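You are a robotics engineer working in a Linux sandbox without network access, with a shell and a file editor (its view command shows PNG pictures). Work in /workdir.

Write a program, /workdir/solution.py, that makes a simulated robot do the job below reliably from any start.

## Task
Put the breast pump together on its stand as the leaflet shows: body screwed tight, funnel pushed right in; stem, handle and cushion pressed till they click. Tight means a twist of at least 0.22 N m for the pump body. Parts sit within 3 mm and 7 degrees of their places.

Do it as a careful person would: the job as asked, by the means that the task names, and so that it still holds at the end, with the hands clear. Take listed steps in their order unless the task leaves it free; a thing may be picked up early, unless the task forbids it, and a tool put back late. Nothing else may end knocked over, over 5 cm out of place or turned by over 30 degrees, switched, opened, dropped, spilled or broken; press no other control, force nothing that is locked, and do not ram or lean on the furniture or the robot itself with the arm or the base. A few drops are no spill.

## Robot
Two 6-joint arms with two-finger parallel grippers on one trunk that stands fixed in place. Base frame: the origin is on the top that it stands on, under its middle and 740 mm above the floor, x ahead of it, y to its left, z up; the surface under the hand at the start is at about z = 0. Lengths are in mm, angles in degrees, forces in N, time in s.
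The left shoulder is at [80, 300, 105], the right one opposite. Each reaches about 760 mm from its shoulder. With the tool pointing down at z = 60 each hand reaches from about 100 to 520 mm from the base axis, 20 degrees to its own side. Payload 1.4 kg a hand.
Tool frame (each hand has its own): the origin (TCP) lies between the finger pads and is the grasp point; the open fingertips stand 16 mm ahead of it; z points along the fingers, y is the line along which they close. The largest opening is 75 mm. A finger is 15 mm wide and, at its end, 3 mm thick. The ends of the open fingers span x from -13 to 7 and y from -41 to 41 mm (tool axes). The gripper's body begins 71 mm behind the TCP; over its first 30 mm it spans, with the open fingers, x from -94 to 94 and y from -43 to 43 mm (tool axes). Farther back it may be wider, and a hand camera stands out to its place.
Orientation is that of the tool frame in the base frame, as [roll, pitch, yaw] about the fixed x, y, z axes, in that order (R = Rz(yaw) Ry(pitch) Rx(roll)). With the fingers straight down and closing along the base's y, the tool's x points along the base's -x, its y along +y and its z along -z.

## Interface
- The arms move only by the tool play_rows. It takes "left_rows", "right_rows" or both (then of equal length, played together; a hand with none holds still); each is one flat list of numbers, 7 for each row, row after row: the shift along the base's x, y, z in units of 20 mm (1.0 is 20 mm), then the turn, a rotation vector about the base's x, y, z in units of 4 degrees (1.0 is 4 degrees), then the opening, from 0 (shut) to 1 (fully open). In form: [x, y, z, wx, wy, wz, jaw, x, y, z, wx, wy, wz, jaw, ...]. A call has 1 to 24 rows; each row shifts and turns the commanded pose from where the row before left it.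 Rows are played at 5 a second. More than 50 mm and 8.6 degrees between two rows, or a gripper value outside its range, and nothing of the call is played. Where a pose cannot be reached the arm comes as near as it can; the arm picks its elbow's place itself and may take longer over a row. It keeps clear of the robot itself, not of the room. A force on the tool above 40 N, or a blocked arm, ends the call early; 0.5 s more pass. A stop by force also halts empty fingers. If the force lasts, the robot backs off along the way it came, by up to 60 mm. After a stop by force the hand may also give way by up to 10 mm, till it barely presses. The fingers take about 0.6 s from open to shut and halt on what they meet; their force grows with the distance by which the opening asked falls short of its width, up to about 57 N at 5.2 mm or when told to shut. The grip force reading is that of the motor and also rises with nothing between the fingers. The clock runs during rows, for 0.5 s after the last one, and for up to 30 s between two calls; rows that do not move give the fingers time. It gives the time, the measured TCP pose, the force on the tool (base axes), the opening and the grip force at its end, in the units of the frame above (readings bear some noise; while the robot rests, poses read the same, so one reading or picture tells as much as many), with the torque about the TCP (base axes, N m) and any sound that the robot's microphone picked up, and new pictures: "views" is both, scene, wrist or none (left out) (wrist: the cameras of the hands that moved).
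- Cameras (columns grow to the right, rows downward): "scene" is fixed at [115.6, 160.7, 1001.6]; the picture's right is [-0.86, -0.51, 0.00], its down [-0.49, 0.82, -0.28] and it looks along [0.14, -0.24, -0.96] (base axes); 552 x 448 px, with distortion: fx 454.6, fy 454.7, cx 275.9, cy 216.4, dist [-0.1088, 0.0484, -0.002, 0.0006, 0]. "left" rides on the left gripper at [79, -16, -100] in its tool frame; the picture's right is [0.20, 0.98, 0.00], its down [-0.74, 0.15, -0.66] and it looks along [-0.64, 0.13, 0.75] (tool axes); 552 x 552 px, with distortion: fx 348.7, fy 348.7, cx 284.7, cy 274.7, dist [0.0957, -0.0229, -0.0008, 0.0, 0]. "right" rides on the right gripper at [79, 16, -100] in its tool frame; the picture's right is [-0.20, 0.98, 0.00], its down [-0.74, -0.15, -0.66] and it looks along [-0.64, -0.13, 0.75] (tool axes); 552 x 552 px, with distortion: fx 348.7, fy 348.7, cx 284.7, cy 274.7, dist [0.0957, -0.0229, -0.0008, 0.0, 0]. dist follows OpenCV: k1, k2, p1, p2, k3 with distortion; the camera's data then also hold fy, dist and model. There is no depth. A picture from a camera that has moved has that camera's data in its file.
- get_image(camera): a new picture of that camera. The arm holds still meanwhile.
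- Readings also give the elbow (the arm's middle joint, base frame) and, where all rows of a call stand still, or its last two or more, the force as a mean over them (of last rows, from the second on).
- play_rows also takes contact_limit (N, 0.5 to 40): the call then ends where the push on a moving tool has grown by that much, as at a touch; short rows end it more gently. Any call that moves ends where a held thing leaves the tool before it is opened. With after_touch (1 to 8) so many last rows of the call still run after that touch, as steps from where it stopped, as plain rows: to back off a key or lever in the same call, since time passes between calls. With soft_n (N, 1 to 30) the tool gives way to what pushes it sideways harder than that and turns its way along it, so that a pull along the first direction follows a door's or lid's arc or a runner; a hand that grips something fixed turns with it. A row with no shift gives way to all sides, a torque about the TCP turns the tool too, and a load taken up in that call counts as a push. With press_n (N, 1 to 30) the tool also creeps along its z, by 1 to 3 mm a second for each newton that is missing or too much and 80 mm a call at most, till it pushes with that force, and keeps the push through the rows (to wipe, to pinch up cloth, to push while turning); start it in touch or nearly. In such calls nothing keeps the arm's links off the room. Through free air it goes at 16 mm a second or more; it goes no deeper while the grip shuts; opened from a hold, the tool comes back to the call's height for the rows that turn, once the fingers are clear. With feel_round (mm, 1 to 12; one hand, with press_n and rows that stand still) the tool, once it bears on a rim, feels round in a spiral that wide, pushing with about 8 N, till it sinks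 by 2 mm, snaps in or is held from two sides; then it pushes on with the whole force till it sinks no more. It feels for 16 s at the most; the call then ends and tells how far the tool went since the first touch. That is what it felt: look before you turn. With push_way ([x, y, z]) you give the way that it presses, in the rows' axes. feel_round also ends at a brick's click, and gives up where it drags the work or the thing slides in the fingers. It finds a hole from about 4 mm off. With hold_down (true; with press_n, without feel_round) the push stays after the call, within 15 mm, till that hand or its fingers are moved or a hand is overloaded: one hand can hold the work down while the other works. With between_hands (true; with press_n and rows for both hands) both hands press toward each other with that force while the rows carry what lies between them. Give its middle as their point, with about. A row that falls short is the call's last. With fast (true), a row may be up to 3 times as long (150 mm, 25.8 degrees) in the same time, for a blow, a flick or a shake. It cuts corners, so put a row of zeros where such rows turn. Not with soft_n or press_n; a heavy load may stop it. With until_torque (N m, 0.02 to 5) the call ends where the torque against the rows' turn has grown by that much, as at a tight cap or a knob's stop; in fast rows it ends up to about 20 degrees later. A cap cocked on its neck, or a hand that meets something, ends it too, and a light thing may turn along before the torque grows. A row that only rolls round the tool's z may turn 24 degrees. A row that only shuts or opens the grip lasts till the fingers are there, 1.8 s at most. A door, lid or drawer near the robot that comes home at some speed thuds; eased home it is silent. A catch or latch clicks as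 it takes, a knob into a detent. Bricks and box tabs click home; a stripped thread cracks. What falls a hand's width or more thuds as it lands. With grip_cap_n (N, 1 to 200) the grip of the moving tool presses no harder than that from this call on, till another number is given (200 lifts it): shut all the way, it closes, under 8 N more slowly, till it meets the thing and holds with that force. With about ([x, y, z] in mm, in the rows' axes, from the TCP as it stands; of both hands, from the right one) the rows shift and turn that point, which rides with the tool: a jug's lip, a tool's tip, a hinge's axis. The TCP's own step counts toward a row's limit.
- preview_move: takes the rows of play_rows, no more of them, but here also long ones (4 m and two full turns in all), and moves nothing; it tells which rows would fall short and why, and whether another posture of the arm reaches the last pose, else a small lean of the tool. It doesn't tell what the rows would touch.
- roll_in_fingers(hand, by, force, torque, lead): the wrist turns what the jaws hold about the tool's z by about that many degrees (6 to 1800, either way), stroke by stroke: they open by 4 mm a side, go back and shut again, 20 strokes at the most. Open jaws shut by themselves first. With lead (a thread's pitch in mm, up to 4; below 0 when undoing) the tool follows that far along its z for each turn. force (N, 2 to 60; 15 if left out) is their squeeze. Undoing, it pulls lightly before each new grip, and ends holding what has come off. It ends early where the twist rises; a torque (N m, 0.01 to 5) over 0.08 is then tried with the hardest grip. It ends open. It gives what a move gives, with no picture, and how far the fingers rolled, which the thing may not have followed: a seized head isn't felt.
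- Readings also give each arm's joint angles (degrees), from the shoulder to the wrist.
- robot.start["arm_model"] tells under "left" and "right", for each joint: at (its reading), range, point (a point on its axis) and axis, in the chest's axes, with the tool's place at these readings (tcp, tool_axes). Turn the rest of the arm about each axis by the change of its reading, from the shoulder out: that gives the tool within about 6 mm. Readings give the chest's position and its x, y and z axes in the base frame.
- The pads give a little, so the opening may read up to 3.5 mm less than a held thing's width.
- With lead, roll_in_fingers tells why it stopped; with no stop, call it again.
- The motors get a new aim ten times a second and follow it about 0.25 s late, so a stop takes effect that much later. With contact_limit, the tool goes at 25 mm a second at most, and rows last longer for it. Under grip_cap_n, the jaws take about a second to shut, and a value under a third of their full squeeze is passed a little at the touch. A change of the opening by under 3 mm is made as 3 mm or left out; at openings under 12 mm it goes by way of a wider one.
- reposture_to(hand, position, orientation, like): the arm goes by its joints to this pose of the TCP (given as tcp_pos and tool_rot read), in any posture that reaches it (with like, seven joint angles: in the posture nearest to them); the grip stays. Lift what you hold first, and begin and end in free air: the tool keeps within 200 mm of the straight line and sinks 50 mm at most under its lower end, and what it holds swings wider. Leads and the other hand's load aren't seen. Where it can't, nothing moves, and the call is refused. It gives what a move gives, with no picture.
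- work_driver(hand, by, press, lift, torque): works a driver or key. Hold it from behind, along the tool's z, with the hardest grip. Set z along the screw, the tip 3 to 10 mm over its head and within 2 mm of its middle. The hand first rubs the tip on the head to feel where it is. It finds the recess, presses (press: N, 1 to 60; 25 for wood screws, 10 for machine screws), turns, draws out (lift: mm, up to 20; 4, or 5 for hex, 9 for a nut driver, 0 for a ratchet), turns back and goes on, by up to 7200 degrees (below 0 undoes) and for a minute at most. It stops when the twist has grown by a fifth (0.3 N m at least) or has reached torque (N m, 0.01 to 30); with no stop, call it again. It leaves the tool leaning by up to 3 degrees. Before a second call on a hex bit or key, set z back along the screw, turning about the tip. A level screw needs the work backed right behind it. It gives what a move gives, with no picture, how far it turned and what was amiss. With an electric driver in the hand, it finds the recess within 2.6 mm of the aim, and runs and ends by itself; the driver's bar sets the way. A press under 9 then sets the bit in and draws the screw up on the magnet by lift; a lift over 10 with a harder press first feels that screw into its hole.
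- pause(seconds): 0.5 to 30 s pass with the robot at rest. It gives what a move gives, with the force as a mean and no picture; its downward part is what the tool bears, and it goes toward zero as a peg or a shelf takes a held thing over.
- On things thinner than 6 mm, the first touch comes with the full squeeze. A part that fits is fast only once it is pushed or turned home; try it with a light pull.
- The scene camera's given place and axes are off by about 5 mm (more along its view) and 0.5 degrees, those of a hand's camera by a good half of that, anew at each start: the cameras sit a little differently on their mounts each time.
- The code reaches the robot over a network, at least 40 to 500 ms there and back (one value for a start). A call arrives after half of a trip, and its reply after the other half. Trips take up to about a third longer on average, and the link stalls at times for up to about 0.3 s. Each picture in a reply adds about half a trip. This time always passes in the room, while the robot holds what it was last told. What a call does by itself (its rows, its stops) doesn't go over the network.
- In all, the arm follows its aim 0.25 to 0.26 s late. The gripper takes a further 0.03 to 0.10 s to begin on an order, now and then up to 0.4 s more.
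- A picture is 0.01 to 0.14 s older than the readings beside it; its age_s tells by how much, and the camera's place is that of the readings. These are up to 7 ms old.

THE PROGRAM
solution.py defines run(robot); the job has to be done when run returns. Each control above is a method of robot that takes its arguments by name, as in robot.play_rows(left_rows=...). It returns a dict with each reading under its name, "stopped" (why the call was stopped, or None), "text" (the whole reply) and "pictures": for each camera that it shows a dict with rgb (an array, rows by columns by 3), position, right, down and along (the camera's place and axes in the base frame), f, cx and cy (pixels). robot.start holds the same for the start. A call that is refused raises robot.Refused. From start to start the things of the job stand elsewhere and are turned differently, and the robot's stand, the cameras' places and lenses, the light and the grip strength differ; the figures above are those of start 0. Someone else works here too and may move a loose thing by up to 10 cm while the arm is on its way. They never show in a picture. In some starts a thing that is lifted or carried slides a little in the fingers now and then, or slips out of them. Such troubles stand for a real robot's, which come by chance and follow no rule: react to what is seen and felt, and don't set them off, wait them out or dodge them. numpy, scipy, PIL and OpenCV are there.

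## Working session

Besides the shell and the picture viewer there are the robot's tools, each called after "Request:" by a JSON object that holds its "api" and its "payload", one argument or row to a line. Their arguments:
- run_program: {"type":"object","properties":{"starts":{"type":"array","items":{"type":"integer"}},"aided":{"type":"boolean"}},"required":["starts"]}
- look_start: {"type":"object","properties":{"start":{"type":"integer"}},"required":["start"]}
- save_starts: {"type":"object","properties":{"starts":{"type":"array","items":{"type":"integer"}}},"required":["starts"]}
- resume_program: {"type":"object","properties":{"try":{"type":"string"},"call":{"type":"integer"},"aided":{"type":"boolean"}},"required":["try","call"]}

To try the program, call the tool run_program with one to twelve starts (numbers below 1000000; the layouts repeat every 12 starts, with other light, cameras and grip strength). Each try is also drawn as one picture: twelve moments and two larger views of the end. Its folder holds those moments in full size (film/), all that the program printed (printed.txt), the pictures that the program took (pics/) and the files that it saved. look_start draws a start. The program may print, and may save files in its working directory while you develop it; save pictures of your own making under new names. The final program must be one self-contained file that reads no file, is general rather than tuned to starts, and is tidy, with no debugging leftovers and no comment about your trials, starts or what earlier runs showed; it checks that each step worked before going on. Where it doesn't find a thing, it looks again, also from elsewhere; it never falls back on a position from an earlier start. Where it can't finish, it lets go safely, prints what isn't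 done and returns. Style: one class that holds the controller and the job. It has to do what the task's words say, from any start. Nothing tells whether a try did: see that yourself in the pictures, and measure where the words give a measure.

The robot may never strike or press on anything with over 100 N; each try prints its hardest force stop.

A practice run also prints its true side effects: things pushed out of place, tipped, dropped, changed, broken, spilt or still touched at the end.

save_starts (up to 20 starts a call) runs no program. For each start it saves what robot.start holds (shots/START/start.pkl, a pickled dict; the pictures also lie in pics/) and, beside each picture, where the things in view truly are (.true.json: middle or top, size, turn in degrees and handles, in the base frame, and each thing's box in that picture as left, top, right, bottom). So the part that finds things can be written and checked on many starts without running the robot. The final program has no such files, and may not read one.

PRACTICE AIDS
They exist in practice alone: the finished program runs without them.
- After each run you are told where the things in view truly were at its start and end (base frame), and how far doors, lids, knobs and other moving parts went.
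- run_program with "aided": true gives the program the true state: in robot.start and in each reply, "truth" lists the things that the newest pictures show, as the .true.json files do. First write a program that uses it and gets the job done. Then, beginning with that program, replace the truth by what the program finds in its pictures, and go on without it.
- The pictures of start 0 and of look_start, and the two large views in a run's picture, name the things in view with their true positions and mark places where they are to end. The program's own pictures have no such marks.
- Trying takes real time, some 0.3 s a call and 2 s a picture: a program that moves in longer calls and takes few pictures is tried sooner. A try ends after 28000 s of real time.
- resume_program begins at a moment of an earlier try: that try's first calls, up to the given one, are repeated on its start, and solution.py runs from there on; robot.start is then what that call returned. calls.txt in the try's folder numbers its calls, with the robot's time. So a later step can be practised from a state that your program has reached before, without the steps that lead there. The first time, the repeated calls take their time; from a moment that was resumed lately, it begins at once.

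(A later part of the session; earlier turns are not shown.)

```bash
cd /workdir; cat src/a_geometry.py src/e_core.py
```

```text
"""Puts a manual breast pump together on its stand, with two arms and three cameras.

The outlines of simple part models are fitted to the pictures. One Kalman filter turns these fits
into the places of the parts and the true places of the hands, and every move is planned from it.
Lengths are in mm, angles in degrees, poses are 4 x 4 matrices.
"""
import re
from collections import defaultdict
from contextlib import suppress
from copy import copy, deepcopy
from functools import partial
from itertools import product
from types import SimpleNamespace as Record

import cv2
import numpy as np
from numpy.linalg import norm
from scipy.spatial import ConvexHull
from scipy.spatial.distance import cdist
from scipy.spatial.transform import Rotation

# ---------------------------------------------------------------- poses

EYE = np.eye(4)
UP = np.array([0.0, 0.0, 1.0])


def turn(axis, angle):
    a = np.radians(np.asarray(angle, float))
    T = np.tile(EYE, a.shape + (1, 1))
    i, j = (axis + 1) % 3, (axis + 2) % 3
    T[..., i, i] = T[..., j, j] = np.cos(a)
    T[..., j, i], T[..., i, j] = np.sin(a), -np.sin(a)
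    return T


def rx(angle):
    return turn(0, angle)


def ry(angle):
    return turn(1, angle)


def rz(angle):
    return turn(2, angle)


def shift(p):
    p = np.asarray(p, float)
    T = np.tile(EYE, p.shape[:-1] + (1, 1))
    T[..., :3, 3] = p
    return T


def rise(height):
    return shift(np.multiply.outer(height, UP))


def inv(T):
    U = shift(-np.einsum('...ji,...j->...i', T[..., :3, :3], T[..., :3, 3]))
    U[..., :3, :3] = T[..., :3, :3].swapaxes(-1, -2)
    return U


def apply(T, points):
    points = np.asarray(points, float)
    moved_points = points @ T[..., :3, :3].swapaxes(-1, -2)
    return moved_points + (T[..., :3, 3] if points.ndim == 1 else T[..., None, :3, 3])


def unit(v):
    return v / (norm(v, axis=-1, keepdims=True) + 1e-12)


def wrap(angle):
    return (angle + 180.0) % 360.0 - 180.0


def heading(v):
    return np.degrees(np.arctan2(v[..., 1], v[..., 0]))


def angle_between(a, b):
    return np.degrees(np.arccos(np.clip((unit(a) * unit(b)).sum(-1), -1, 1)))


def to_pose(x):
    """The pose given by a rotation vector and a shift."""
    x = np.asarray(x, float)
    T = shift(x[..., 3:])
    T[..., :3, :3] = Rotation.from_rotvec(x[..., :3], degrees=True).as_matrix()
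    return T


def to_vector(T):
    return np.concatenate([Rotation.from_matrix(T[..., :3, :3]).as_rotvec(degrees=True), T[..., :3, 3]], -1)


def adjoint(T):
    """Carries a small turn and shift from the frame T into the frame that T is given in."""
    R = T[:3, :3]
    return np.block([[R, np.zeros((3, 3))], [np.radians(np.cross(T[:3, 3], R.T).T), R]])


def scatter(spread, about=EYE):
    """Covariance of a turn and shift that have these deviations in the frame about."""
    A = adjoint(about) * np.asarray(spread, float)
    return A @ A.T


def between(A, B, step, angle):
    """Poses on the straight way from A, which is left out, to B."""
    x = to_vector(inv(A) @ B)
    n = int(max(1, np.ceil(norm(x[3:]) / step), np.ceil(norm(x[:3]) / angle)))
    return A @ to_pose(np.arange(1, n + 1)[:, None] / n * x)


def spun(T, angle, axis_frame):
    """T turned about the z axis of another frame."""
    return axis_frame @ rz(angle) @ inv(axis_frame) @ T


# ---------------------------------------------------------------- arms

SIDE = {'left': 1.0, 'right': -1.0}
OTHER = {'left': 'right', 'right': 'left'}
SHOULDER = {hand: np.array([60.0, 300.0 * side, 105.0]) for hand, side in SIDE.items()}
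JOINT_LOW = np.array([-100.0, -60.0, 25.0, -88.0, 2.0, -118.0])
JOINT_HIGH = np.array([100.0, 118.0, 175.0, 88.0, 178.0, 118.0])
STIFFNESS = np.radians([360.0, 360.0, 360.0, 19.0, 19.0, 19.0])  # N m per degree
FULL_GAP = 75.0


def chain(hand, q):
    """Frames of the six links and the tool."""
    s, q = SIDE[hand], np.moveaxis(q, -1, 0)
    steps = (shift(SHOULDER[hand]) @ rz(-s * q[0]), shift((20, 0, 0)) @ ry(q[1]), rise(264) @ ry(q[2] - 90),
             shift((245, 0, 60)) @ ry(q[3]), shift((74, 0, 0)) @ rz(s * (q[4] - 90)), rx(-s * q[5]),
             shift((166.3, 0, -44)) @ ry(90))
    frames = [steps[0]]
    for step in steps[1:]:
        frames.append(frames[-1] @ step)
    return np.stack(frames, -3)


def joint_axes(hand, links):
    """The turn and shift that a degree of each joint gives, as columns."""
    s = SIDE[hand]
    axes = np.stack([sign * links[..., k, :3, axis]
                     for k, (axis, sign) in enumerate(zip((2, 1, 1, 1, 2, 0), (-s, 1, 1, 1, s, -s)))], -2)
    return np.concatenate([axes, np.radians(np.cross(links[..., :6, :3, 3], axes))], -1).swapaxes(-1, -2)


def joint_give(hand, q, force):
    """How far beyond q the soft joints have to aim for the fingertips to exert this force."""
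    links = chain(hand, q)
    moment = np.cross(apply(links[..., 6, :, :], 8 * UP), force)
    load = np.concatenate([moment, np.degrees(force) + 0 * moment], -1) / 1000
    return np.einsum('...i,...ij->...j', load, joint_axes(hand, links)) / STIFFNESS


def joint_angles(hand, T):
    """Joint angles that give these tool poses; NaN where they are too far away."""
    s = SIDE[hand]
    wrist = apply(T, (-44, 0, -166.3)) - SHOULDER[hand]
    yaw = heading(wrist)
    M = rz(-yaw) @ T @ ry(-90)
    pitch = np.arctan2(-M[..., 2, 0], M[..., 0, 0])
    swing = np.degrees(np.arcsin(np.clip(M[..., 1, 0], -1, 1)))
    N = rz(-swing) @ ry(-np.degrees(pitch)) @ M
    roll = np.degrees(np.arctan2(N[..., 2, 1], N[..., 1, 1]))
    u = norm(wrist[..., :2], axis=-1) - 20 - 74 * np.cos(pitch)
    v = wrist[..., 2] + 74 * np.sin(pitch)
    upper, fore = 264.0, np.hypot(245, 60)
    cosine = (u * u + v * v - upper ** 2 - fore ** 2) / (2 * upper * fore)
    bend = np.arccos(np.where(np.abs(cosine) < 1, cosine, np.nan))
    lift = np.degrees(np.arctan2(u, v) - np.arctan2(fore * np.sin(bend), upper + fore * np.cos(bend)))
    elbow = np.degrees(bend + np.arctan2(60, 245))
    return np.stack([-s * yaw, lift, elbow, np.degrees(pitch) - lift - elbow + 90, 90 + s * swing, -s * roll], -1)


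def leeway(q):
    """Degrees that are left before the nearest joint limit, or before the wrist comes over the shoulder."""
    pitch = np.radians(np.cumsum(q[..., 1:4], -1))
    wrist_ahead = 20 + np.sin(pitch) @ (264, 245, 74) - 60 * np.cos(pitch[..., 1])
    return np.nan_to_num(np.minimum(np.minimum(q - JOINT_LOW, JOINT_HIGH - q).min(-1), wrist_ahead / 4 - 8), nan=-99.0)


def aimed(azimuth, tilt):
    """The tool, leaning from straight down toward an azimuth, with its fingers closing level."""
    return rz(azimuth) @ ry(180 - np.asarray(tilt, float))


def camera_mount(hand):
    s = SIDE[hand]
    axes = np.array([[0.2033 * s, 0.9791, -0.0012 * s], [-0.7393, 0.1528 * s, -0.6558], [-0.6419, 0.1342 * s, 0.7549]])
    return to_pose(np.r_[Rotation.from_matrix(axes.T).as_rotvec(degrees=True), 78.5, -16.4 * s, -99.55])


# Sections of a finger: place along the tool's z, front and back along its x, thickness.
FINGER = np.array([(-50, 6.25, -60, 21.1), (-11.3, 6.3, -30, 6.5), (6.5, 6.1, -14.5, 4.22), (15.5, 6.4, -4.1, 2.76)])


def pad_flare(z):
    return 0.042 * (16 - z) - 0.15


def finger_balls():
    balls = []
    for z in (14.2, 11, 7.5, 4, 0, -4, -8, -12, -17, -23, -30, -39, -50, -60):
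        front, back, thick = (np.interp(z, FINGER[:, 0], FINGER[:, k]) for k in (1, 2, 3))
        r = thick / 2
        for x in np.linspace(front - r, back + r, int((front - back - thick) / max(1.5 * r, 3.5)) + 2):
            balls.append((x, pad_flare(z) + r, z, r))
    heel = [(-52, 11, -38, 9), (-62, 11, -47, 10), (-74, 11, -55, 10.5), (-87, 11, -60, 10), (0, 20, -57, 8)]
    return np.array(balls + heel)


FINGER_BALLS = finger_balls()
PALM_BALLS = np.array([(x, y, -82, 22) for x in (-70, -42, -14) for y in (-26, 0, 26)] + [(-44, 0, -115, 36)]
                      + [(-85, y, -70, 10.5) for y in np.linspace(-36, 36, 7)])
CAMERA_BALLS = np.array([(83, 17, -105, 21), (60, 12, -113, 12), (38, 8, -116, 12), (14, 4, -118, 13)], float)
LINK_BALLS = {1: [(0, 0, z, 45) for z in np.linspace(0, 264, 6)],
              2: [(10, 0, 35, 48)] + [(x, 0, 60, 38) for x in np.linspace(50, 245, 6)],
              3: [(37, 0, 0, 38), (74, 0, 45, 50)],
              4: [(0, 0, 0, 38)]}


def hand_balls(hand, gap):
    """Balls (x, y, z, radius) that fill the hand, in the tool's frame; the camera's come last."""
    finger = FINGER_BALLS + (0, gap / 2, 0, 0)
    return np.r_[finger, finger * (1, -1, 1, 1), PALM_BALLS, CAMERA_BALLS * (1, -SIDE[hand], 1, 1)]


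# ---------------------------------------------------------------- the job

FIXED = union(lathe([(0, 0), (48, 0), (48, 80), (28, 110), (28, 700), (0, 700)], 8),
              *[moved(shape, shift(place * (1, 1, 0))) for place in SHOULDER.values()
                for shape in (box(-38, 38, 102, 0, 22), lathe([(0, 0), (45, 0), (45, 105), (0, 105)], 8))])
DRIFT = scatter((0.2, 0.2, 0.2, 0.5, 0.5, 0.5))
ROOM, BERTH = 12.0, 10.0
PAD_GIVE = 0.8
UNSEEN_HEIGHT = 115.0
BLOCKING_FORCE = 15.0


class Trouble(Exception):
    """A step did not go as planned."""


class PumpJob:
    """Keeps the estimate of the scene, moves the arms and works through the leaflet's steps."""

    def __init__(self, robot):
        self.robot = robot
        self.random = np.random.default_rng(0)
        self.nodes, self.arms, self.heard = {}, {}, ''
        self.seated, self.clicked, self.screwed, self.holder = [], False, 0.0, None
        self.met, self.ruled_out, self.shunned, self.table_colours = set(), [], [], defaultdict(list)
        self.cov = np.diag(np.tile([0.6, 0.6, 0.6, 3, 3, 3, 15, 15, 15], 2) ** 2)
        for k, hand in enumerate(SIDE):
            arm = self.arms[hand] = Record(at=slice(9 * k, 9 * k + 9), error=np.zeros(9), trim=np.zeros(6), opening=FULL_GAP,
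                                           held=None)
            self.read_arm(hand, robot.start)
            arm.aim = arm.q
            self.put(hand, None, EYE, DRIFT)
            self.put(hand + ' camera', hand, camera_mount(hand), scatter((0.25, 0.25, 0.25, 3, 3, 3)))
        scene = robot.start['pictures']['scene']
        turned = Rotation.from_matrix(np.array([scene['right'], scene['down'], scene['along']]).T).as_rotvec(degrees=True)
        self.put('scene camera', None, to_pose(np.r_[turned, scene['position']]), scatter((0.5, 0.5, 0.5, 5, 5, 10)))
        for name in SHAPES:
            self.put(name, None, EYE, ON_TRAY)
            self.nodes[name].known = False
        for tray, load in TRAYS.items():
            for name, spot in load.items():
                self.put(name, tray, shift(spot), ON_TRAY)
        for hand, arm in self.arms.items():
            self.observe(hand, None, chain(hand, arm.q)[-1], np.diag([0, 0, 0, 1, 1, 1]) / 4.0 ** 2)

    # ------------------------------------------------------------ the estimate
    # Each hand, camera and thing is a node with a pose in its parent's frame. The filter's state holds
    # the errors of these poses and, for each arm, the errors of its joint readings and of its base.

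    def put(self, name, parent, local, spread):
        """Starts a node anew, with nothing known of it but this pose and covariance."""
        if name not in self.nodes:
            self.nodes[name] = Record(at=slice(len(self.cov), len(self.cov) + 6))
            self.cov = np.pad(self.cov, (0, 6))
        node = self.nodes[name]
        node.parent, node.local, node.known = parent, local, True
        self.cov[node.at] = self.cov[:, node.at] = 0
        self.cov[node.at, node.at] = spread

    def loosen(self, name, spread):
        at = self.nodes[name].at
        self.cov[at, at] += spread

    def things(self):
        return [name for name in SHAPES if all(self.nodes[n].known for n in self.lineage(name))]

    def frames(self, hand, q):
        error = self.arms[hand].error
        return shift(error[6:]) @ chain(hand, q + error[:6])

    def solve(self, hand, T):
        """The joint readings at which the tool truly has these poses."""
        error = self.arms[hand].error
        return joint_angles(hand, shift(-error[6:]) @ T @ inv(self.nodes[hand].local)) - error[:6]

    def locate(self, name):
        """A node's pose in the base frame, and how that turns and shifts with the filter's state."""
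        if name is None:
            return EYE, np.zeros((6, len(self.cov)))
        node = self.nodes[name]
        T, J = self.locate(node.parent)
        if name in SIDE:
            arm = self.arms[name]
            links = self.frames(name, arm.q)
            T, J[:, arm.at] = links[-1], np.c_[joint_axes(name, links), np.eye(6)[:, 3:]]
        T = T @ node.local
        J[:, node.at] = adjoint(T)
        return T, J

    def where(self, name):
        return self.locate(name)[0]

    def relative(self, name, reference):
        (T, J), (base, J_base) = self.locate(name), self.locate(reference)
        return inv(base) @ T, adjoint(inv(T)) @ (J - J_base)

    def observe(self, name, reference, seen, information):
        """Takes in that a node was seen at this pose in the frame of another."""
        T, J = self.relative(name, reference)
        gain = self.cov @ J.T @ np.linalg.solve(np.eye(6) + information @ J @ self.cov @ J.T, information)
        change = gain @ to_vector(inv(T) @ seen)
        self.cov -= gain @ (J @ self.cov)
        self.cov = (self.cov + self.cov.T) / 2
        for arm in self.arms.values():
            arm.error = arm.error + change[arm.at]
        for node in self.nodes.values():
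            node.local = node.local @ to_pose(change[node.at])

    def attach(self, name, parent):
        """From now on the node moves with this parent."""
        node, A = self.nodes[name], np.eye(len(self.cov))
        node.local, A[node.at] = self.relative(name, parent)
        node.parent, self.cov = parent, A @ self.cov @ A.T

    def lineage(self, name):
        return [] if name is None else [name] + self.lineage(self.nodes[name].parent)

    def riding_on(self, name):
        return [thing for thing in self.things() if name in self.lineage(thing)]

    # ------------------------------------------------------------ the arms

    def read_arm(self, hand, reply):
        arm = self.arms[hand]
        turned = Rotation.from_euler('xyz', reply[hand + '_tool_rot'], degrees=True).as_rotvec(degrees=True)
        arm.q = joint_angles(hand, to_pose(np.r_[turned, reply[hand + '_tcp_pos']]))
        arm.gap, arm.force = reply[hand + '_finger_gap'], np.array(reply[hand + '_ft_force'])
        arm.torque = np.array(reply[hand + '_wrist_torque'])

    def call(self, control, **arguments):
        reply = getattr(self.robot, control)(**arguments)
        self.heard += str(reply.get('heard', ''))
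        self.clicked |= 'snap' in str(reply.get('heard', ''))
        for hand, arm in self.arms.items() if control != 'get_image' else ():
            before = arm.q
            self.read_arm(hand, reply)
            node, kept = self.nodes[hand], np.exp(-np.abs(arm.q - before).max() / 50)
< truncated lines 373-391 >
...):
            reply = self.call('play_rows', **{hand + '_rows': r[k:k + 24].ravel().tolist() for hand, r in rows.items()}, **options)
            if reply['stopped'] or any('out of reach' in key for key in reply):
                for hand in paths:
                    self.arms[hand].aim = self.arms[hand].q
                slip = re.search(r'row (\d+).*held thing left', str(reply['stopped']))
                if slip:
                    # A soft part that gives in the grip is reported in the same way as one that is lost.
                    for hand in paths:
                        self.check_held(hand)
                    return self.play({hand: q[min(k + int(slip[1]), len(q) - 1):] for hand, q in ways.items()}, **options)
                for hand in paths:
                    self.arms[hand].trim = np.zeros(6)
                return False
        return True

    def check_held(self, hand):
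        arm = self.arms[hand]
        if arm.held and arm.gap < 0.35 * arm.width:
            self.lose(arm.held)

    def lose(self, name):
        """Gives up the place of a part that has got away."""
        for arm in self.arms.values():
            arm.held = None if arm.held == name else arm.held
        self.attach(name, None)
        self.nodes[name].known = False
        self.met.add(name)
        self.clicked = False
        raise Trouble(f'the {name} has got away')

    def joint_steps(self, hand, a, b, step, angle):
        """Joint angles from a, which is left out, to b, so close that the tool moves by no more than step and angle."""
        T = chain(hand, np.linspace(a, b, 9))[:, -1]
        x = to_vector(inv(T[:-1]) @ T[1:])
        n = int(np.ceil(8 * max(norm(x[:, 3:], axis=1).max() / step, norm(x[:, :3], axis=1).max() / angle, 0.1)))
        return np.linspace(a, b, n + 1)[1:]

    def follow(self, hand, poses, **options):
        """Takes the tool through these true poses."""
        arm, q = self.arms[hand], self.solve(hand, np.array(poses))
        if leeway(q).min() < -8:
            raise Trouble(f'the {hand} arm cannot reach that far')
        return self.play({hand: q + arm.trim}, **options)

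    def move(self, hand, T, step=12.0, **options):
        return self.follow(hand, between(self.where(hand), T, step, step / 2.5), **options)

    def retreat(self, hand, way):
        """Draws an empty hand away, more along its fingers where the arm does not reach that far."""
        T = self.where(hand)
        poses = shift(np.linspace(way, -norm(way) * T[:3, 2], 4)) @ T
        self.move(hand, poses[leeway(self.solve(hand, poses)).clip(max=3).argmax()], 8)

    def settle(self, hand, T, tolerance=0.5):
        """Makes up for the joints' give and friction until the tool is at T."""
        arm = self.arms[hand]
        for allowed in np.linspace(tolerance, tolerance + 0.8, 7):
            miss = to_vector(inv(self.where(hand)) @ T)
            if norm(miss[3:]) < allowed and norm(miss[:3]) < 1.5 * allowed:
                return
            if norm(miss[3:]) > 2.5 and norm(arm.force) > BLOCKING_FORCE:
                self.shunned.append(T)
                raise Trouble(f'the {hand} hand has met something')
            arm.trim = np.clip(0.4 * arm.trim + 0.6 * (arm.aim - arm.q), -2, 2)
            self.follow(hand, [T])

    def set_opening(self, hand, opening, **options):
        self.arms[hand].opening = opening
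        self.play({hand: [self.arms[hand].aim] * 3}, **options)

    # ------------------------------------------------------------ keeping clear

    def balls(self, hand, q, gap):
        """Centres, for each set of joint angles, and radii of the balls that fill an arm."""
        links = self.frames(hand, q)
        groups = [(links[..., k, :, :], np.array(balls, float)) for k, balls in LINK_BALLS.items()]
        groups.append((links[..., 6, :, :] @ self.nodes[hand].local, hand_balls(hand, gap)))
        return np.concatenate([apply(T, balls[:, :3]) for T, balls in groups], -2), np.concatenate([b[:, 3] for _, b in groups])

    def solids(self, names, view_from=EYE):
        poses = {name: view_from @ self.where(name) for name in names}
        return [(poses[name] @ frame, solid) for name in names for frame, solid in SHAPES[name].solids]

    def clearance(self, hand, q, gap=None, ignore=(), laden=False, berth=BERTH):
        """The least room round an arm at each set of joint angles.

        Laden counts what it holds. The other arm is given this berth, or is left out with None.
        """
        arm, other = self.arms[hand], self.arms[OTHER[hand]]
        centres, radii = self.balls(hand, q, arm.gap if gap is None else gap)
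        own = norm(centres[:, :6] - centres[:, -4, None], axis=2).min(1) - radii[0] - radii[-4]
        carried = self.riding_on(hand)
        if laden and carried:
            load = np.concatenate([apply(self.relative(name, hand)[0], SKINS[name]) for name in carried])
            centres = np.concatenate([centres, apply(self.frames(hand, q)[:, -1] @ self.nodes[hand].local, load)], 1)
            radii = np.r_[radii, np.ones(len(load))]
        centres, radii = centres[:, 2:], radii[2:]
        points = centres.reshape(-1, 3)
        obstacles = self.solids([name for name in self.things() if name not in carried and name not in ignore])
        unmapped = UNSEEN_HEIGHT * any(not self.nodes[tray].known for tray in TRAYS)
        room = np.minimum(distance(obstacles + FIXED.solids, points), points[:, 2] - unmapped)
        if berth is not None:
            theirs, sizes = self.balls(OTHER[hand], other.q, other.gap)
            coarse = (sizes > 10) | (np.arange(len(sizes)) % 5 == 0)
            near = np.flatnonzero((np.abs(points - theirs.mean(0)) < np.abs(theirs - theirs.mean(0)).max(0) + 110).all(1))
            room[near] = np.minimum(room[near], (cdist(points[near], theirs[coarse]) - sizes[coarse] - berth).min(1))
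        return np.minimum(own, (room.reshape(len(q), -1) - radii).min(1))

    def route(self, hand, goal):
        """Joint angles to pass through on a free way to the goal."""
        start = self.arms[hand].q
        ends = np.array([start, goal])
        tight, tips = self.clearance(hand, ends, laden=True) - 1, chain(hand, ends)[:, -1, :3, 3]

        def free(*corners):
            for a, b in zip(corners, corners[1:]):
                q = self.joint_steps(hand, a, b, 10, 4)
                wanted = (tight + 0.1 * cdist(chain(hand, q)[:, -1, :3, 3], tips)).min(1).clip(max=ROOM)
                if (leeway(q) < min(leeway(ends).min(), 2)).any() or (self.clearance(hand, q, laden=True) < wanted).any():
                    return False
            return True

        def shortened(way):
            for k in range(len(way) - 2, 0, -1):
                if free(way[k - 1], way[k + 1]):
                    del way[k]
            return way[1:]

        if free(start, goal):
            return [goal]
        trees = [[start]], [[goal]]
        for attempt in range(400):
            ours, theirs = trees[attempt % 2], trees[1 - attempt % 2]
            way = ours[0 if attempt < 8 else self.random.integers(len(ours))]
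            if attempt < 8:
                q = way[-1] + np.array([0, -1, 0, 0.3, 0, 0]) * 7 * (1 + attempt // 2)
            else:
                q = way[-1] + self.random.normal(size=(6, 6)) * self.random.uniform(4, 30)
                q = np.clip(q, JOINT_LOW + 4, JOINT_HIGH - 4)
                q = q[self.clearance(hand, q, laden=True).argmax()]
            q = np.clip(q, JOINT_LOW + 4, JOINT_HIGH - 4)
            if free(way[-1], q):
                ours.append(way + [q])
                for rest in sorted(theirs, key=lambda w: norm(w[-1] - q))[:2]:
                    if free(q, rest[-1]):
                        return shortened((ours[-1] + rest[::-1])[::1 - attempt % 2 * 2])
        raise Trouble(f'no free way for the {hand} arm')

    def travel(self, hand, T):
        """Takes the tool to T on a way that keeps clear of everything known."""
        arm, goal = self.arms[hand], self.solve(hand, T)
        if leeway(goal) < -1:
            raise Trouble(f'the {hand} arm cannot reach that far')
        corners, path = [arm.aim] + self.route(hand, goal), []
        for a, b in zip(corners, corners[1:]):
            path += [*self.joint_steps(hand, a, b, 30, 7), b]
        arm.trim = np.zeros(6)
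        if not self.play({hand: path}):
            raise Trouble(f'the {hand} arm was stopped on its way')
        self.renew_aim(hand)

    def renew_aim(self, hand):
        """Takes up the measured pose where a free arm is far from its aim, as the robot may cut a move short unannounced."""
        arm = self.arms[hand]
        if norm((chain(hand, arm.aim) - chain(hand, arm.q))[-1, :3, 3]) > 6:
            arm.aim, arm.trim = arm.q, np.zeros(6)

    def rest(self, hand, clear_of=None):
        """Folds an arm up, turned aside where the other hand has to work near it."""
        poses = shift(SHOULDER[hand]) @ rz(SIDE[hand] * np.array([15, 50, 85])) @ shift((177, 0, 125)) @ aimed(0, 25)
        T = poses[0 if clear_of is None else norm((poses[:, :3, 3] - clear_of)[:, :2], axis=1).clip(max=230).argmax()]
        if np.abs(self.arms[hand].q - self.solve(hand, T)).max() > 5:
            self.travel(hand, T)

    # ------------------------------------------------------------ measuring

    def picture(self, camera):
        view = make_view(self.call('get_image', camera=camera)['pictures'][camera])
        view.camera = camera + ' camera'
        table = apply(inv(self.where(view.camera)), TABLE[np.abs(TABLE[:, 1]) < 450])
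        if in_picture(view, table).any():
            self.table_colours[view.camera].append(table_colour(view, table[in_picture(view, table)]))
        return view

    def cover(self, view, name):
        """What may hide a thing, in the camera's frame."""
        W = inv(self.where(view.camera))
        balls = [self.balls(hand, arm.q, arm.gap) for hand, arm in self.arms.items()]
        balls = np.concatenate([np.c_[apply(W, centres), radii + 0.8] for centres, radii in balls])
        return Record(balls=balls[(balls[:, 2] > 0) & (norm(balls[:, :3], axis=1) > balls[:, 3] + 15)],
                      solids=self.solids([thing for thing in self.things() if thing != name], W))

    def calibrate_mount(self, hand, picture):
        """Finds how a hand's camera sits from where the fingers show in its picture."""
        view, shape, bare = make_view(picture), jaws(self.arms[hand].gap), Record(balls=np.zeros((0, 4)), solids=[])
        C, J = self.relative(hand, hand + ' camera')
        fits = [refine(view, shape, C @ shift(offset), C, J @ self.cov @ J.T, bare, (14, 10, 8, 6, 4, 3, 2, 1.5))
                for offset in np.r_[np.zeros((1, 3)), 4 * np.eye(3), -4 * np.eye(3)]]
        fit = max(fits, key=lambda f: f.quality)
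        if fit.quality > 0.4:
            self.observe(hand, hand + ' camera', fit.pose, softened(fit.information, scatter((0.1, 0.1, 0.1, 0.3, 0.3, 0.3))))

    def shape(self, name):
        """A thing's shape as it is now: a soft part is squashed between the fingers."""
        for hand, arm in self.arms.items():
            if arm.held == name and PARTS[name].squeeze < 200:
                across, S = self.relative(hand, name)[0][:3, 1], EYE.copy()
                S[:3, :3] -= np.outer(across, across) * np.clip(1 - (arm.gap + PAD_GIVE) / arm.width, 0, 0.5)
                return moved(SHAPES[name], S)
        return SHAPES[name]

    def fit(self, view, name):
        """The best fit of a thing near where it is expected, or None where too little of it would show."""
        shape, cover = self.shape(name), self.cover(view, name)
        C, J = self.relative(name, view.camera)
        spread = J @ self.cov @ J.T
        line = outline(view, shape, C, cover, step=4)
        if line.shown < 0.3 or line.weight.sum() < 8:
            return None
        motion = edge_motion(view, line, C)
        blur = np.sqrt(np.percentile((motion @ spread * motion).sum(1), 90))
        poses = [C] + [T for _, T in (slide(view, shape, C, 3 * blur + 3, cover) if blur > 1.5 else ())]
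        for variance, axis in zip(*map(np.transpose, np.linalg.eigh(spread[:2, :2]))):
            if variance > 7 ** 2:
                poses += [C @ to_pose(k * spread[:, :2] @ axis / np.sqrt(variance)) for k in (-2.6, -1.3, 1.3, 2.6)]
        firmness = np.linalg.inv(spread + scatter((0.5,) * 6))
        fits = [refine(view, shape, T, C, 4 * spread + scatter((1.5, 1.5, 1.5, 1, 1, 1)), cover) for T in poses]
        for fit in fits:
            miss = to_vector(inv(C) @ fit.pose)
            fit.surprise = miss @ firmness @ miss
        return max(fits, key=lambda f: f.quality * min(1, f.shown / line.shown + 0.2) - 0.002 * min(f.surprise, 50))

    def take_in(self, view, name, fit):
        sight = inv(fit.pose)[:3, 3] - SKINS[name].mean(0)
        noise = scatter((0.4, 0.4, 0.4, 0.25, 0.25, 0.25), shift(SKINS[name].mean(0)))
        noise[3:, 3:] += np.outer(sight, sight) * (0.2 / np.ptp(SKINS[name], axis=0).mean() + 0.008) ** 2
        self.observe(name, view.camera, fit.pose, softened(fit.information, noise / fit.shown))

    def unsettle(self, name):
        """Allows for a thing having been moved, having settled or having slid in the fingers."""
        parent = self.nodes[name].parent
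        if parent in SIDE:
            self.loosen(name, scatter((2, 10, 2, 4, 1, 4), self.relative(parent, name)[0]))
        elif name in self.seated:
            self.loosen(name, scatter((3, 3, 0, 0.5, 0.5, 0.5) if name in ('bottle', 'funnel') else (1, 1, 4, 0.5, 0.5, 1)))
        elif name in PARTS and parent == PARTS[name].on:
            self.loosen(name, scatter((6, 6, 4, 3, 3, 3)))
        elif name in SHAPES:
            T = self.where(name)
            self.loosen(name, scatter((1, 1, 8, 12, 12, 0.5), inv(T) @ shift(T[:3, 3])))

    def measure(self, view, name):
        """Updates a thing from a picture: True where it was seen, False where it is missing, None where it is hidden."""
        fit, before = self.fit(view, name), self.cov.copy()
        if fit is None:
            return None
        if fit.quality < SURE_FIT or fit.surprise > 25:
            lineage = [thing for thing in self.lineage(name) if thing in SHAPES]
            for things in filter(None, (lineage[:1], lineage[1:])):
                for thing in things:
                    self.unsettle(thing)
                wider = self.fit(view, name)
                if wider and wider.surprise < 25 and wider.quality > max(SURE_FIT, fit.quality + (0.1 if fit.surprise < 25 else -0.03)):
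                    fit = wider
                    break
            else:
                self.cov = before
        if fit.quality < GOOD_FIT:
            return False
        self.take_in(view, name, fit)
        return True

    def look(self, camera, *names):
        view = self.picture(camera)
        return [self.measure(view, name) for name in names]
```

```bash
cd /workdir; cat src/g_job.py | head -330
```

```text
    # ------------------------------------------------------------ gripping

    def viewpoint(self, hand, point, reach, apart_from=None):
        """A free tool pose from which the hand's camera sees a point from about this far, below the fingers."""
        bearing = heading(point - SHOULDER[hand])
        swing, tilt, far = (g.ravel() for g in np.meshgrid(np.arange(-75, 76, 15), np.arange(0, 71, 10), (1, 1.2, 1.5)))
        sight = unit(np.array([0, -0.36, 1]))
        T = shift(point) @ aimed(bearing + swing, tilt) @ shift(-apply(camera_mount(hand), np.outer(far * reach, sight)))
        q = self.solve(hand, T)
        cost = np.abs(swing) / 90 + np.abs(tilt - 25) / 40 + 3 * far
        eyes = apply(T, camera_mount(hand)[:3, 3])
        if apart_from is not None:
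            cost += np.abs(angle_between(eyes - point, apart_from - point) - 90) / 25
        centres, radii = self.balls(OTHER[hand], self.arms[OTHER[hand]].q, self.arms[OTHER[hand]].gap)
        cost += 2 * hidden_by_balls(np.c_[centres, radii + 5][radii > 5], point, eyes).any(1)
        cost += 2 * hidden(self.solids([n for n in self.things() if distance(self.solids([n]), point[None])[0] > 25]), point, eyes)
        fine = np.flatnonzero(leeway(q) > 4)
        fine = fine[self.clearance(hand, q[fine], FULL_GAP, laden=True, berth=30) > 20] if len(fine) else fine
        return T[fine[cost[fine].argmin()]] if len(fine) else None

    def middle(self, name):
        return apply(self.where(name), SKINS[name].mean(0))

    def nearest_hand(self, point):
        return min(SIDE, key=lambda hand: norm(SHOULDER[hand] - point))

    def nearest_tool(self, point):
        return min(SIDE, key=lambda hand: norm(self.where(hand)[:3, 3] - point))

    def go_to_see(self, hand, point, reach, apart_from=None):
        """Takes a hand's camera to where it sees a point; tells whether there is such a place."""
        T, arm = self.viewpoint(hand, point, reach, apart_from), self.arms[hand]
        if T is not None:
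            arm.opening = arm.opening if arm.held else FULL_GAP
            self.travel(hand, T)
        return T is not None

    def inspect(self, hand, *names, reach=200):
        """Measures these things from where a hand's camera sees the last of them."""
        return self.look(hand, *names) if self.go_to_see(hand, self.middle(names[-1]), reach) else [None] * len(names)

    def rate_grips(self, hand, name, part_poses, grips, way_out, wanted=True, force=0 * UP, berth=None):
        """Cost of holding a part at these poses with these grips, pushing with a force, and of the way out; inf if impossible."""
        tools = part_poses @ grips.pose
        shape, tools = tools.shape[:-2], tools.reshape(-1, 4, 4)
        opening = np.broadcast_to(grips.opening, shape).ravel()
        q = self.solve(hand, shift(np.multiply.outer((0, 0.5, 1), way_out[None])) @ tools)
        left = np.minimum(leeway(q).min(0), leeway(q[0] + joint_give(hand, q[0], force)))
        cost = np.where((left > 3) & np.broadcast_to(wanted, shape).ravel(), 3 / np.maximum(left, 1), np.inf)
        for gap in np.unique(opening):
            k = np.flatnonzero(np.isfinite(cost) & (opening == gap))
            if len(k):
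                room = self.clearance(hand, q[:, k].reshape(-1, 6), gap, [name], berth=berth).reshape(3, -1).min(0)
                cost[k] += np.where(room > 0.5, 1.5 / np.maximum(room, 0.5), np.inf)
        for T in self.shunned:
            alike = angle_between(tools[:, :3, :3].swapaxes(1, 2), T[:3, :3].T).max(1) < 25
            cost += 4 * (alike & (norm(tools[:, :3, 3] - T[:3, 3], axis=1) < 30))
        return (cost + np.nan_to_num(np.abs(q[0, :, 4] - 90) / 90 + np.abs(q[0, :, 5]) / 200)).reshape(shape)

    def cheapest(self, hand, grips, cost):
        k = np.unravel_index(cost.argmin(), cost.shape)
        return Record(cost=cost[k], hand=hand, pose=grips.pose[k], width=grips.width[k[0], 0], opening=grips.opening[k[0], 0])

    def seat(self, name):
        return self.where(PARTS[name].on) @ PARTS[name].seat

    def way_off(self, name):
        """The direction in which a part comes away from where it is."""
        return self.seat(name)[:3, 2] if name == 'funnel' and self.nodes[name].parent == 'body' else UP

    def rate_taking(self, hand, name):
        grips, way_out = GRIPS[name], self.way_off(name) * (PARTS[name].lift + 15)
        return grips.cost + self.rate_grips(hand, name, self.where(name), grips, way_out, np.isfinite(grips.cost))

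    def rate_giving(self, hand, name, grips, spins=0, wanted=True):
        part, seat = PARTS[name], self.seat(name)
        force = -min(part.push, FIRM_PUSH) * seat[:3, 2]
        return self.rate_grips(hand, name, seat @ rz(spins), grips, seat[:3, 2] * (part.depth + 15), wanted, force)

    def choose_grip(self, name, taking=None):
        """The hand and grip that suit both taking a part up and putting it in its place."""
        options = []
        for hand in SIDE:
            take = taking[hand] if taking else self.rate_taking(hand, name)
            wanted = np.isfinite(take) if PARTS[name].keyed else np.isfinite(take).any(1)[:, None]
            give = self.rate_giving(hand, name, GRIPS[name], wanted=wanted)
            options.append(self.cheapest(hand, GRIPS[name], take + (give if PARTS[name].keyed else give.min(1, keepdims=True))))
        return min(options, key=lambda option: option.cost)

    def grasp(self, name, grip, height):
        """Comes down on a thing from this height, watching it, and closes the fingers on it."""
        hand, arm, part = grip.hand, self.arms[grip.hand], PARTS[name]
        if not np.isfinite(grip.cost):
            raise Trouble(f'there is no way to grip the {name}')

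        def tool(above):
            return shift(above * self.way_off(name)) @ self.where(name) @ grip.pose

        arm.opening = grip.opening
        self.travel(hand, tool(height))
        seen = self.look(hand, name)
        if seen == [False] and not (name in self.seated and any(self.look(hand, *self.lineage(name)[1:3]))):
            self.miss(name)
        self.settle(hand, tool(height), 1.5)
        self.move(hand, tool(3))
        if not any(seen + self.look(hand, name)) and name not in self.seated:
            self.miss(name)
        self.settle(hand, tool(0), 0.6)
        self.set_opening(hand, 0, grip_cap_n=part.squeeze)
        if not (0.5 * grip.width if part.squeeze < 200 else grip.width - 4.5) < arm.gap < grip.width + 3:
            self.shunned.append(tool(0))
            self.unsettle(name)
            raise Trouble(f'the fingers missed the {name}')

    def take_up(self, name, grip):
        """Grips a part and lifts it clear."""
        part, hand, arm, way = PARTS[name], grip.hand, self.arms[grip.hand], self.way_off(name)
        self.rest(OTHER[hand], self.middle(name))
        self.grasp(name, grip, part.lift + 15)
        arm.held, arm.width, arm.source = name, grip.width, (self.nodes[name].parent, self.nodes[name].local, way)
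        self.attach(name, hand)
        self.loosen(name, scatter((2, 3, 2, 0.7, 1.5, 0.7), grip.pose))
        self.centre_in_fingers(hand, name)
        self.move(hand, shift(way * (part.lift + 15)) @ self.where(hand), 3 if part.floppy else 8)
        self.check_held(hand)
        if part.floppy:
            self.unsettle(name)
        if self.look(hand, name) == [False]:
            self.unsettle(name)

    def pick(self, name):
        """Takes a close look at a part and takes it up; gives the hand that holds it."""
        grip = self.choose_grip(name)
        hand = grip.hand if np.isfinite(grip.cost) else self.nearest_hand(self.middle(name))
        self.rest(OTHER[hand], self.middle(name))
        self.examine(hand, name)
        for _ in range(3):
            grip = self.choose_grip(name)
            if np.isfinite(grip.cost) or name != 'valve':
                break
            self.examine(self.lay_over(name), name)
        self.take_up(name, grip)
        return grip.hand

    def lay_over(self, name):
        """Pinches the fallen valve at its flange and lays it down so that its knob can be gripped; gives the hand."""
        T, options = self.where(name), []
        spot = apply(T, FLANGE[:3, 3])
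        spot[2] = self.floor(spot)[1]
        level = np.abs((T @ PINCH.pose)[..., 2, 1]) < 0.08
        taking = {hand: self.rate_grips(hand, name, T, PINCH, 35 * UP, level) for hand in SIDE}
        for yaw, tilt in product(range(0, 360, 30), (62, 80, 98)):
            lying = attitude(name, rz(yaw) @ ry(tilt)).pose
            lying = shift(spot - apply(lying, FLANGE[:3, 3]) * (1, 1, 0)) @ lying
            if tilt == 62:
                plan = self.imagined()
                plan.put(name, None, lying, ON_TRAY)
                later = plan.choose_grip(name).cost
            for hand, flip in product(SIDE, (0, 180)):
                poses = lying @ rz(flip - SPINS)
                cost = taking[hand] + later + tilt / 20
                cost += self.rate_grips(hand, name, poses, PINCH, 35 * UP, np.isfinite(cost))
                options.append((self.cheapest(hand, PINCH, cost), poses[cost.min(0).argmin()]))
        grip, lying = min(options, key=lambda option: option[0].cost)
        self.take_up(name, grip)
        self.arms[grip.hand].source = None, lying, UP
        self.put_back(grip.hand)
        return grip.hand

    def centre_in_fingers(self, hand, name):
        """Takes in that the closed fingers hold a round part with its axis midway between them."""
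        G = self.relative(name, hand)[0]
        pad = inv(G) @ shift((0, 0, 8))
        axis = unit(G[:3, 2] * (1, 0, 1))
        straight = G @ to_pose(np.r_[G[:3, :3].T @ np.cross(G[:3, 2], axis) * np.degrees(1), 0, 0, 0])
        straight = shift((0, -apply(straight, UP * pad[2, 3])[1], 0)) @ straight
        frame = rise(pad[2, 3]) @ rz(heading(pad[:3, 1]) - 90)
        self.observe(name, hand, straight, np.linalg.inv(scatter((1.5, 1e3, 1e3, 1e3, 0.4, 1e3), frame)))

    def let_go(self, hand, onto, way_out):
        """Opens the hand and draws it back; the part is then taken to rest on the given thing."""
        arm = self.arms[hand]
        name, arm.held = arm.held, None
        self.attach(name, onto)
        self.loosen(name, scatter((3, 3, 1, 3, 3, 3) if PARTS[name].floppy else (1.5, 1.5, 1, 0.7, 0.7, 1.5)))
        self.set_opening(hand, min(FULL_GAP, arm.width + 18))
        self.retreat(hand, way_out)
        if 'thud' in self.heard:
            self.lose(name)

    def put_back(self, hand):
        """Sets a held part down where it was taken from."""
        name, (parent, local, way) = self.arms[hand].held, self.arms[hand].source

        def tool(above):
            return shift(above * way) @ self.where(parent) @ local @ inv(self.relative(name, hand)[0])

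        self.rest(OTHER[hand], tool(0)[:3, 3])
        self.travel(hand, tool(PARTS[name].lift + 15))
        self.look(hand, *filter(None, (parent, name)))
        self.settle(hand, tool(PARTS[name].lift))
        self.move(hand, tool(1), 3)
        self.heard = ''
        self.let_go(hand, parent, way * (PARTS[name].lift + 15))
        self.met.add(name)

    # ------------------------------------------------------------ putting in

    def tool_for(self, hand, name, aim, height):
        """The tool's pose when the held part is this far short of its place, which aim turns and shifts."""
        return self.seat(name) @ aim @ rise(height) @ inv(self.relative(name, hand)[0])

    def offset(self, name):
        """How far a part is from its place: across, along its axis, and in tilt."""
        T = inv(self.seat(name)) @ self.where(name)
        middle = apply(T, UP * SKINS[name][:, 2].mean()) - UP * SKINS[name][:, 2].mean()
        return norm(middle[:2]), middle[2], angle_between(T[:3, 2], UP)

    def watch(self, cameras, name):
        """Measures a held part and what it goes on with these cameras."""
        names = dict.fromkeys(self.lineage(PARTS[name].on)[1::-1] + self.seated[-1:] + [name])
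        seen = np.array([self.look(camera, *names) for camera in cameras], bool).any(0)
        return seen[:-1].any(), seen[-1]

    def peek(self, hand, name):
        """Looks from one side past the held part, which hides its place."""
        poses = rise(20) @ self.where(hand) @ shift([(0, -70, 0), (0, 70, 0)])
        poses = poses[leeway(self.solve(hand, poses)) > 2]
        room = self.clearance(hand, self.solve(hand, poses), laden=True) if len(poses) else [0]
        if max(room) > ROOM:
            self.travel(hand, poses[np.argmax(room)])
            self.watch([hand], name)

    def insert(self, hand, name):
        """Brings the held part before its place, lines it up by both hands' cameras and slides it in; gives the aim."""
        part, helper = PARTS[name], OTHER[hand]
        spins = np.arange(0, 1 if part.keyed else 360, 5)
        held = Record(pose=inv(self.relative(name, hand)[0]), opening=min(FULL_GAP, self.arms[hand].width + 18))
        cost = self.rate_giving(hand, name, held, spins)
        if not np.isfinite(cost.min()):
            self.put_back(hand)
            raise Trouble(f'the {name} cannot be brought to its place in this grip')
        aim, cameras = rz(spins[cost.argmin()]), [hand]
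        self.travel(hand, self.tool_for(hand, name, aim, part.depth + 15))
        self.check_held(hand)
        if not self.watch(cameras, name)[0]:
            self.peek(hand, name)
            self.travel(hand, self.tool_for(hand, name, aim, part.depth + 15))
        point = (2 * apply(self.seat(name), UP * (part.depth + 5)) + self.middle(part.on)) / 3
        if self.go_to_see(helper, point, 215, self.where(hand + ' camera')[:3, 3]):
            self.watch([helper], name)
            cameras.append(helper)
        for nudge in NUDGES:
            self.move(hand, self.tool_for(hand, name, aim, part.depth + 6))
            self.settle(hand, self.tool_for(hand, name, aim, part.depth + 4))
            place_seen, part_seen = self.watch(cameras, name)
            if not place_seen:
                self.miss(part.on)
            if not part_seen:
                self.check_held(hand)
                self.unsettle(name)
                raise Trouble(f'the {name} does not show in the fingers')
            self.settle(hand, self.tool_for(hand, name, aim @ nudge, part.depth + 2))
            if self.slide_in(hand, name, aim @ nudge, cameras):
                return aim
        raise Trouble(f'the {name} does not go in')

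    def slide_in(self, hand, name, aim, cameras):
        """Tells whether the part went in; it backs out again where it did not."""
        part, start = PARTS[name], self.where(hand)
        height = part.depth + 2
        for goal in [part.depth - 8] * (part.depth - part.short > 15) + [part.short]:
            done = self.follow(hand, self.tool_for(hand, name, aim, np.linspace(height, goal, int((height - goal) / 2) + 2)[1:]))
            self.check_held(hand)
            if height > part.depth:
                self.jostle()
                self.watch(cameras, name)
            height = goal
            if not done or self.offset(name)[1] > goal + 3:
                self.move(hand, start, 4)
                self.renew_aim(hand)
                self.jostle()
                return False
        return True

    def jostle(self, times=1):
        """Allows for the bottle having rocked in the stand, and the stand having crept."""
        self.loosen('stand', times * scatter((0, 0, 0, 0.7, 0.7, 0)))
        if 'bottle' in self.seated:
            self.loosen('bottle', times * scatter((1, 1, 0, 0.4, 0.4, 0)))

    # ------------------------------------------------------------ pressing

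    def bearing(self, hand, T, way, force):
        """Joint aims at which the tool stays on the line through T along way and pushes along it."""
        q = self.solve(hand, shift((self.where(hand) - T)[:3, 3] @ way * way) @ T)
        return q + self.arms[hand].trim + joint_give(hand, q, force * way)

    def press(self, hand, T, way, forces):
        """Pushes harder and harder, while the holder pushes back, till something is heard or gives way."""
        holder, held_at = self.holder, self.where(self.holder)
        for force in forces:
            paths = {hand: [self.bearing(hand, T, way, force)] * 2}
            if holder:
                q = self.solve(holder, shift(0.3 * force * brace(way)) @ held_at)
                paths[holder] = [q + self.arms[holder].trim + joint_give(holder, q, force * brace(way))] * 2
            if not self.play(paths) or self.heard or (self.where(hand) - T)[:3, 3] @ way > 12 + force / 3:
                break

    def ease_off(self, poses):
        """Takes the load off these hands, which end at the given poses."""
        for _ in range(2):
            if self.play({hand: np.linspace(self.arms[hand].aim, self.solve(hand, T) + self.arms[hand].trim, 5)[1:]
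                          for hand, T in poses.items()}):
                break

    def choose_hold(self, hand, way):
        """The best grip on the handle's cap for holding the pump against a push this way."""
        grips, T, force = GRIPS['handle'], self.where('handle'), FIRM_PUSH * brace(way)
        askew = angle_between((T @ grips.pose)[..., :3, 2], force)
        cost = self.rate_grips(hand, 'handle', T, grips, 30 * UP, np.isfinite(grips.cost) & (askew < 80), force, BERTH)
        return self.cheapest(hand, grips, cost + (askew / 30) ** 2)

    def press_home(self, hand, name, push, ahead):
        """Goes ahead and presses a part into its place; where that is sideways, the other hand holds the pump first."""
        way = -self.seat(name)[:3, 2]
        if way[2] > -0.9 and not self.holder:
            self.grasp('handle', self.choose_hold(OTHER[hand], way), 30)
            self.holder = OTHER[hand]
        if ahead > 1:
```

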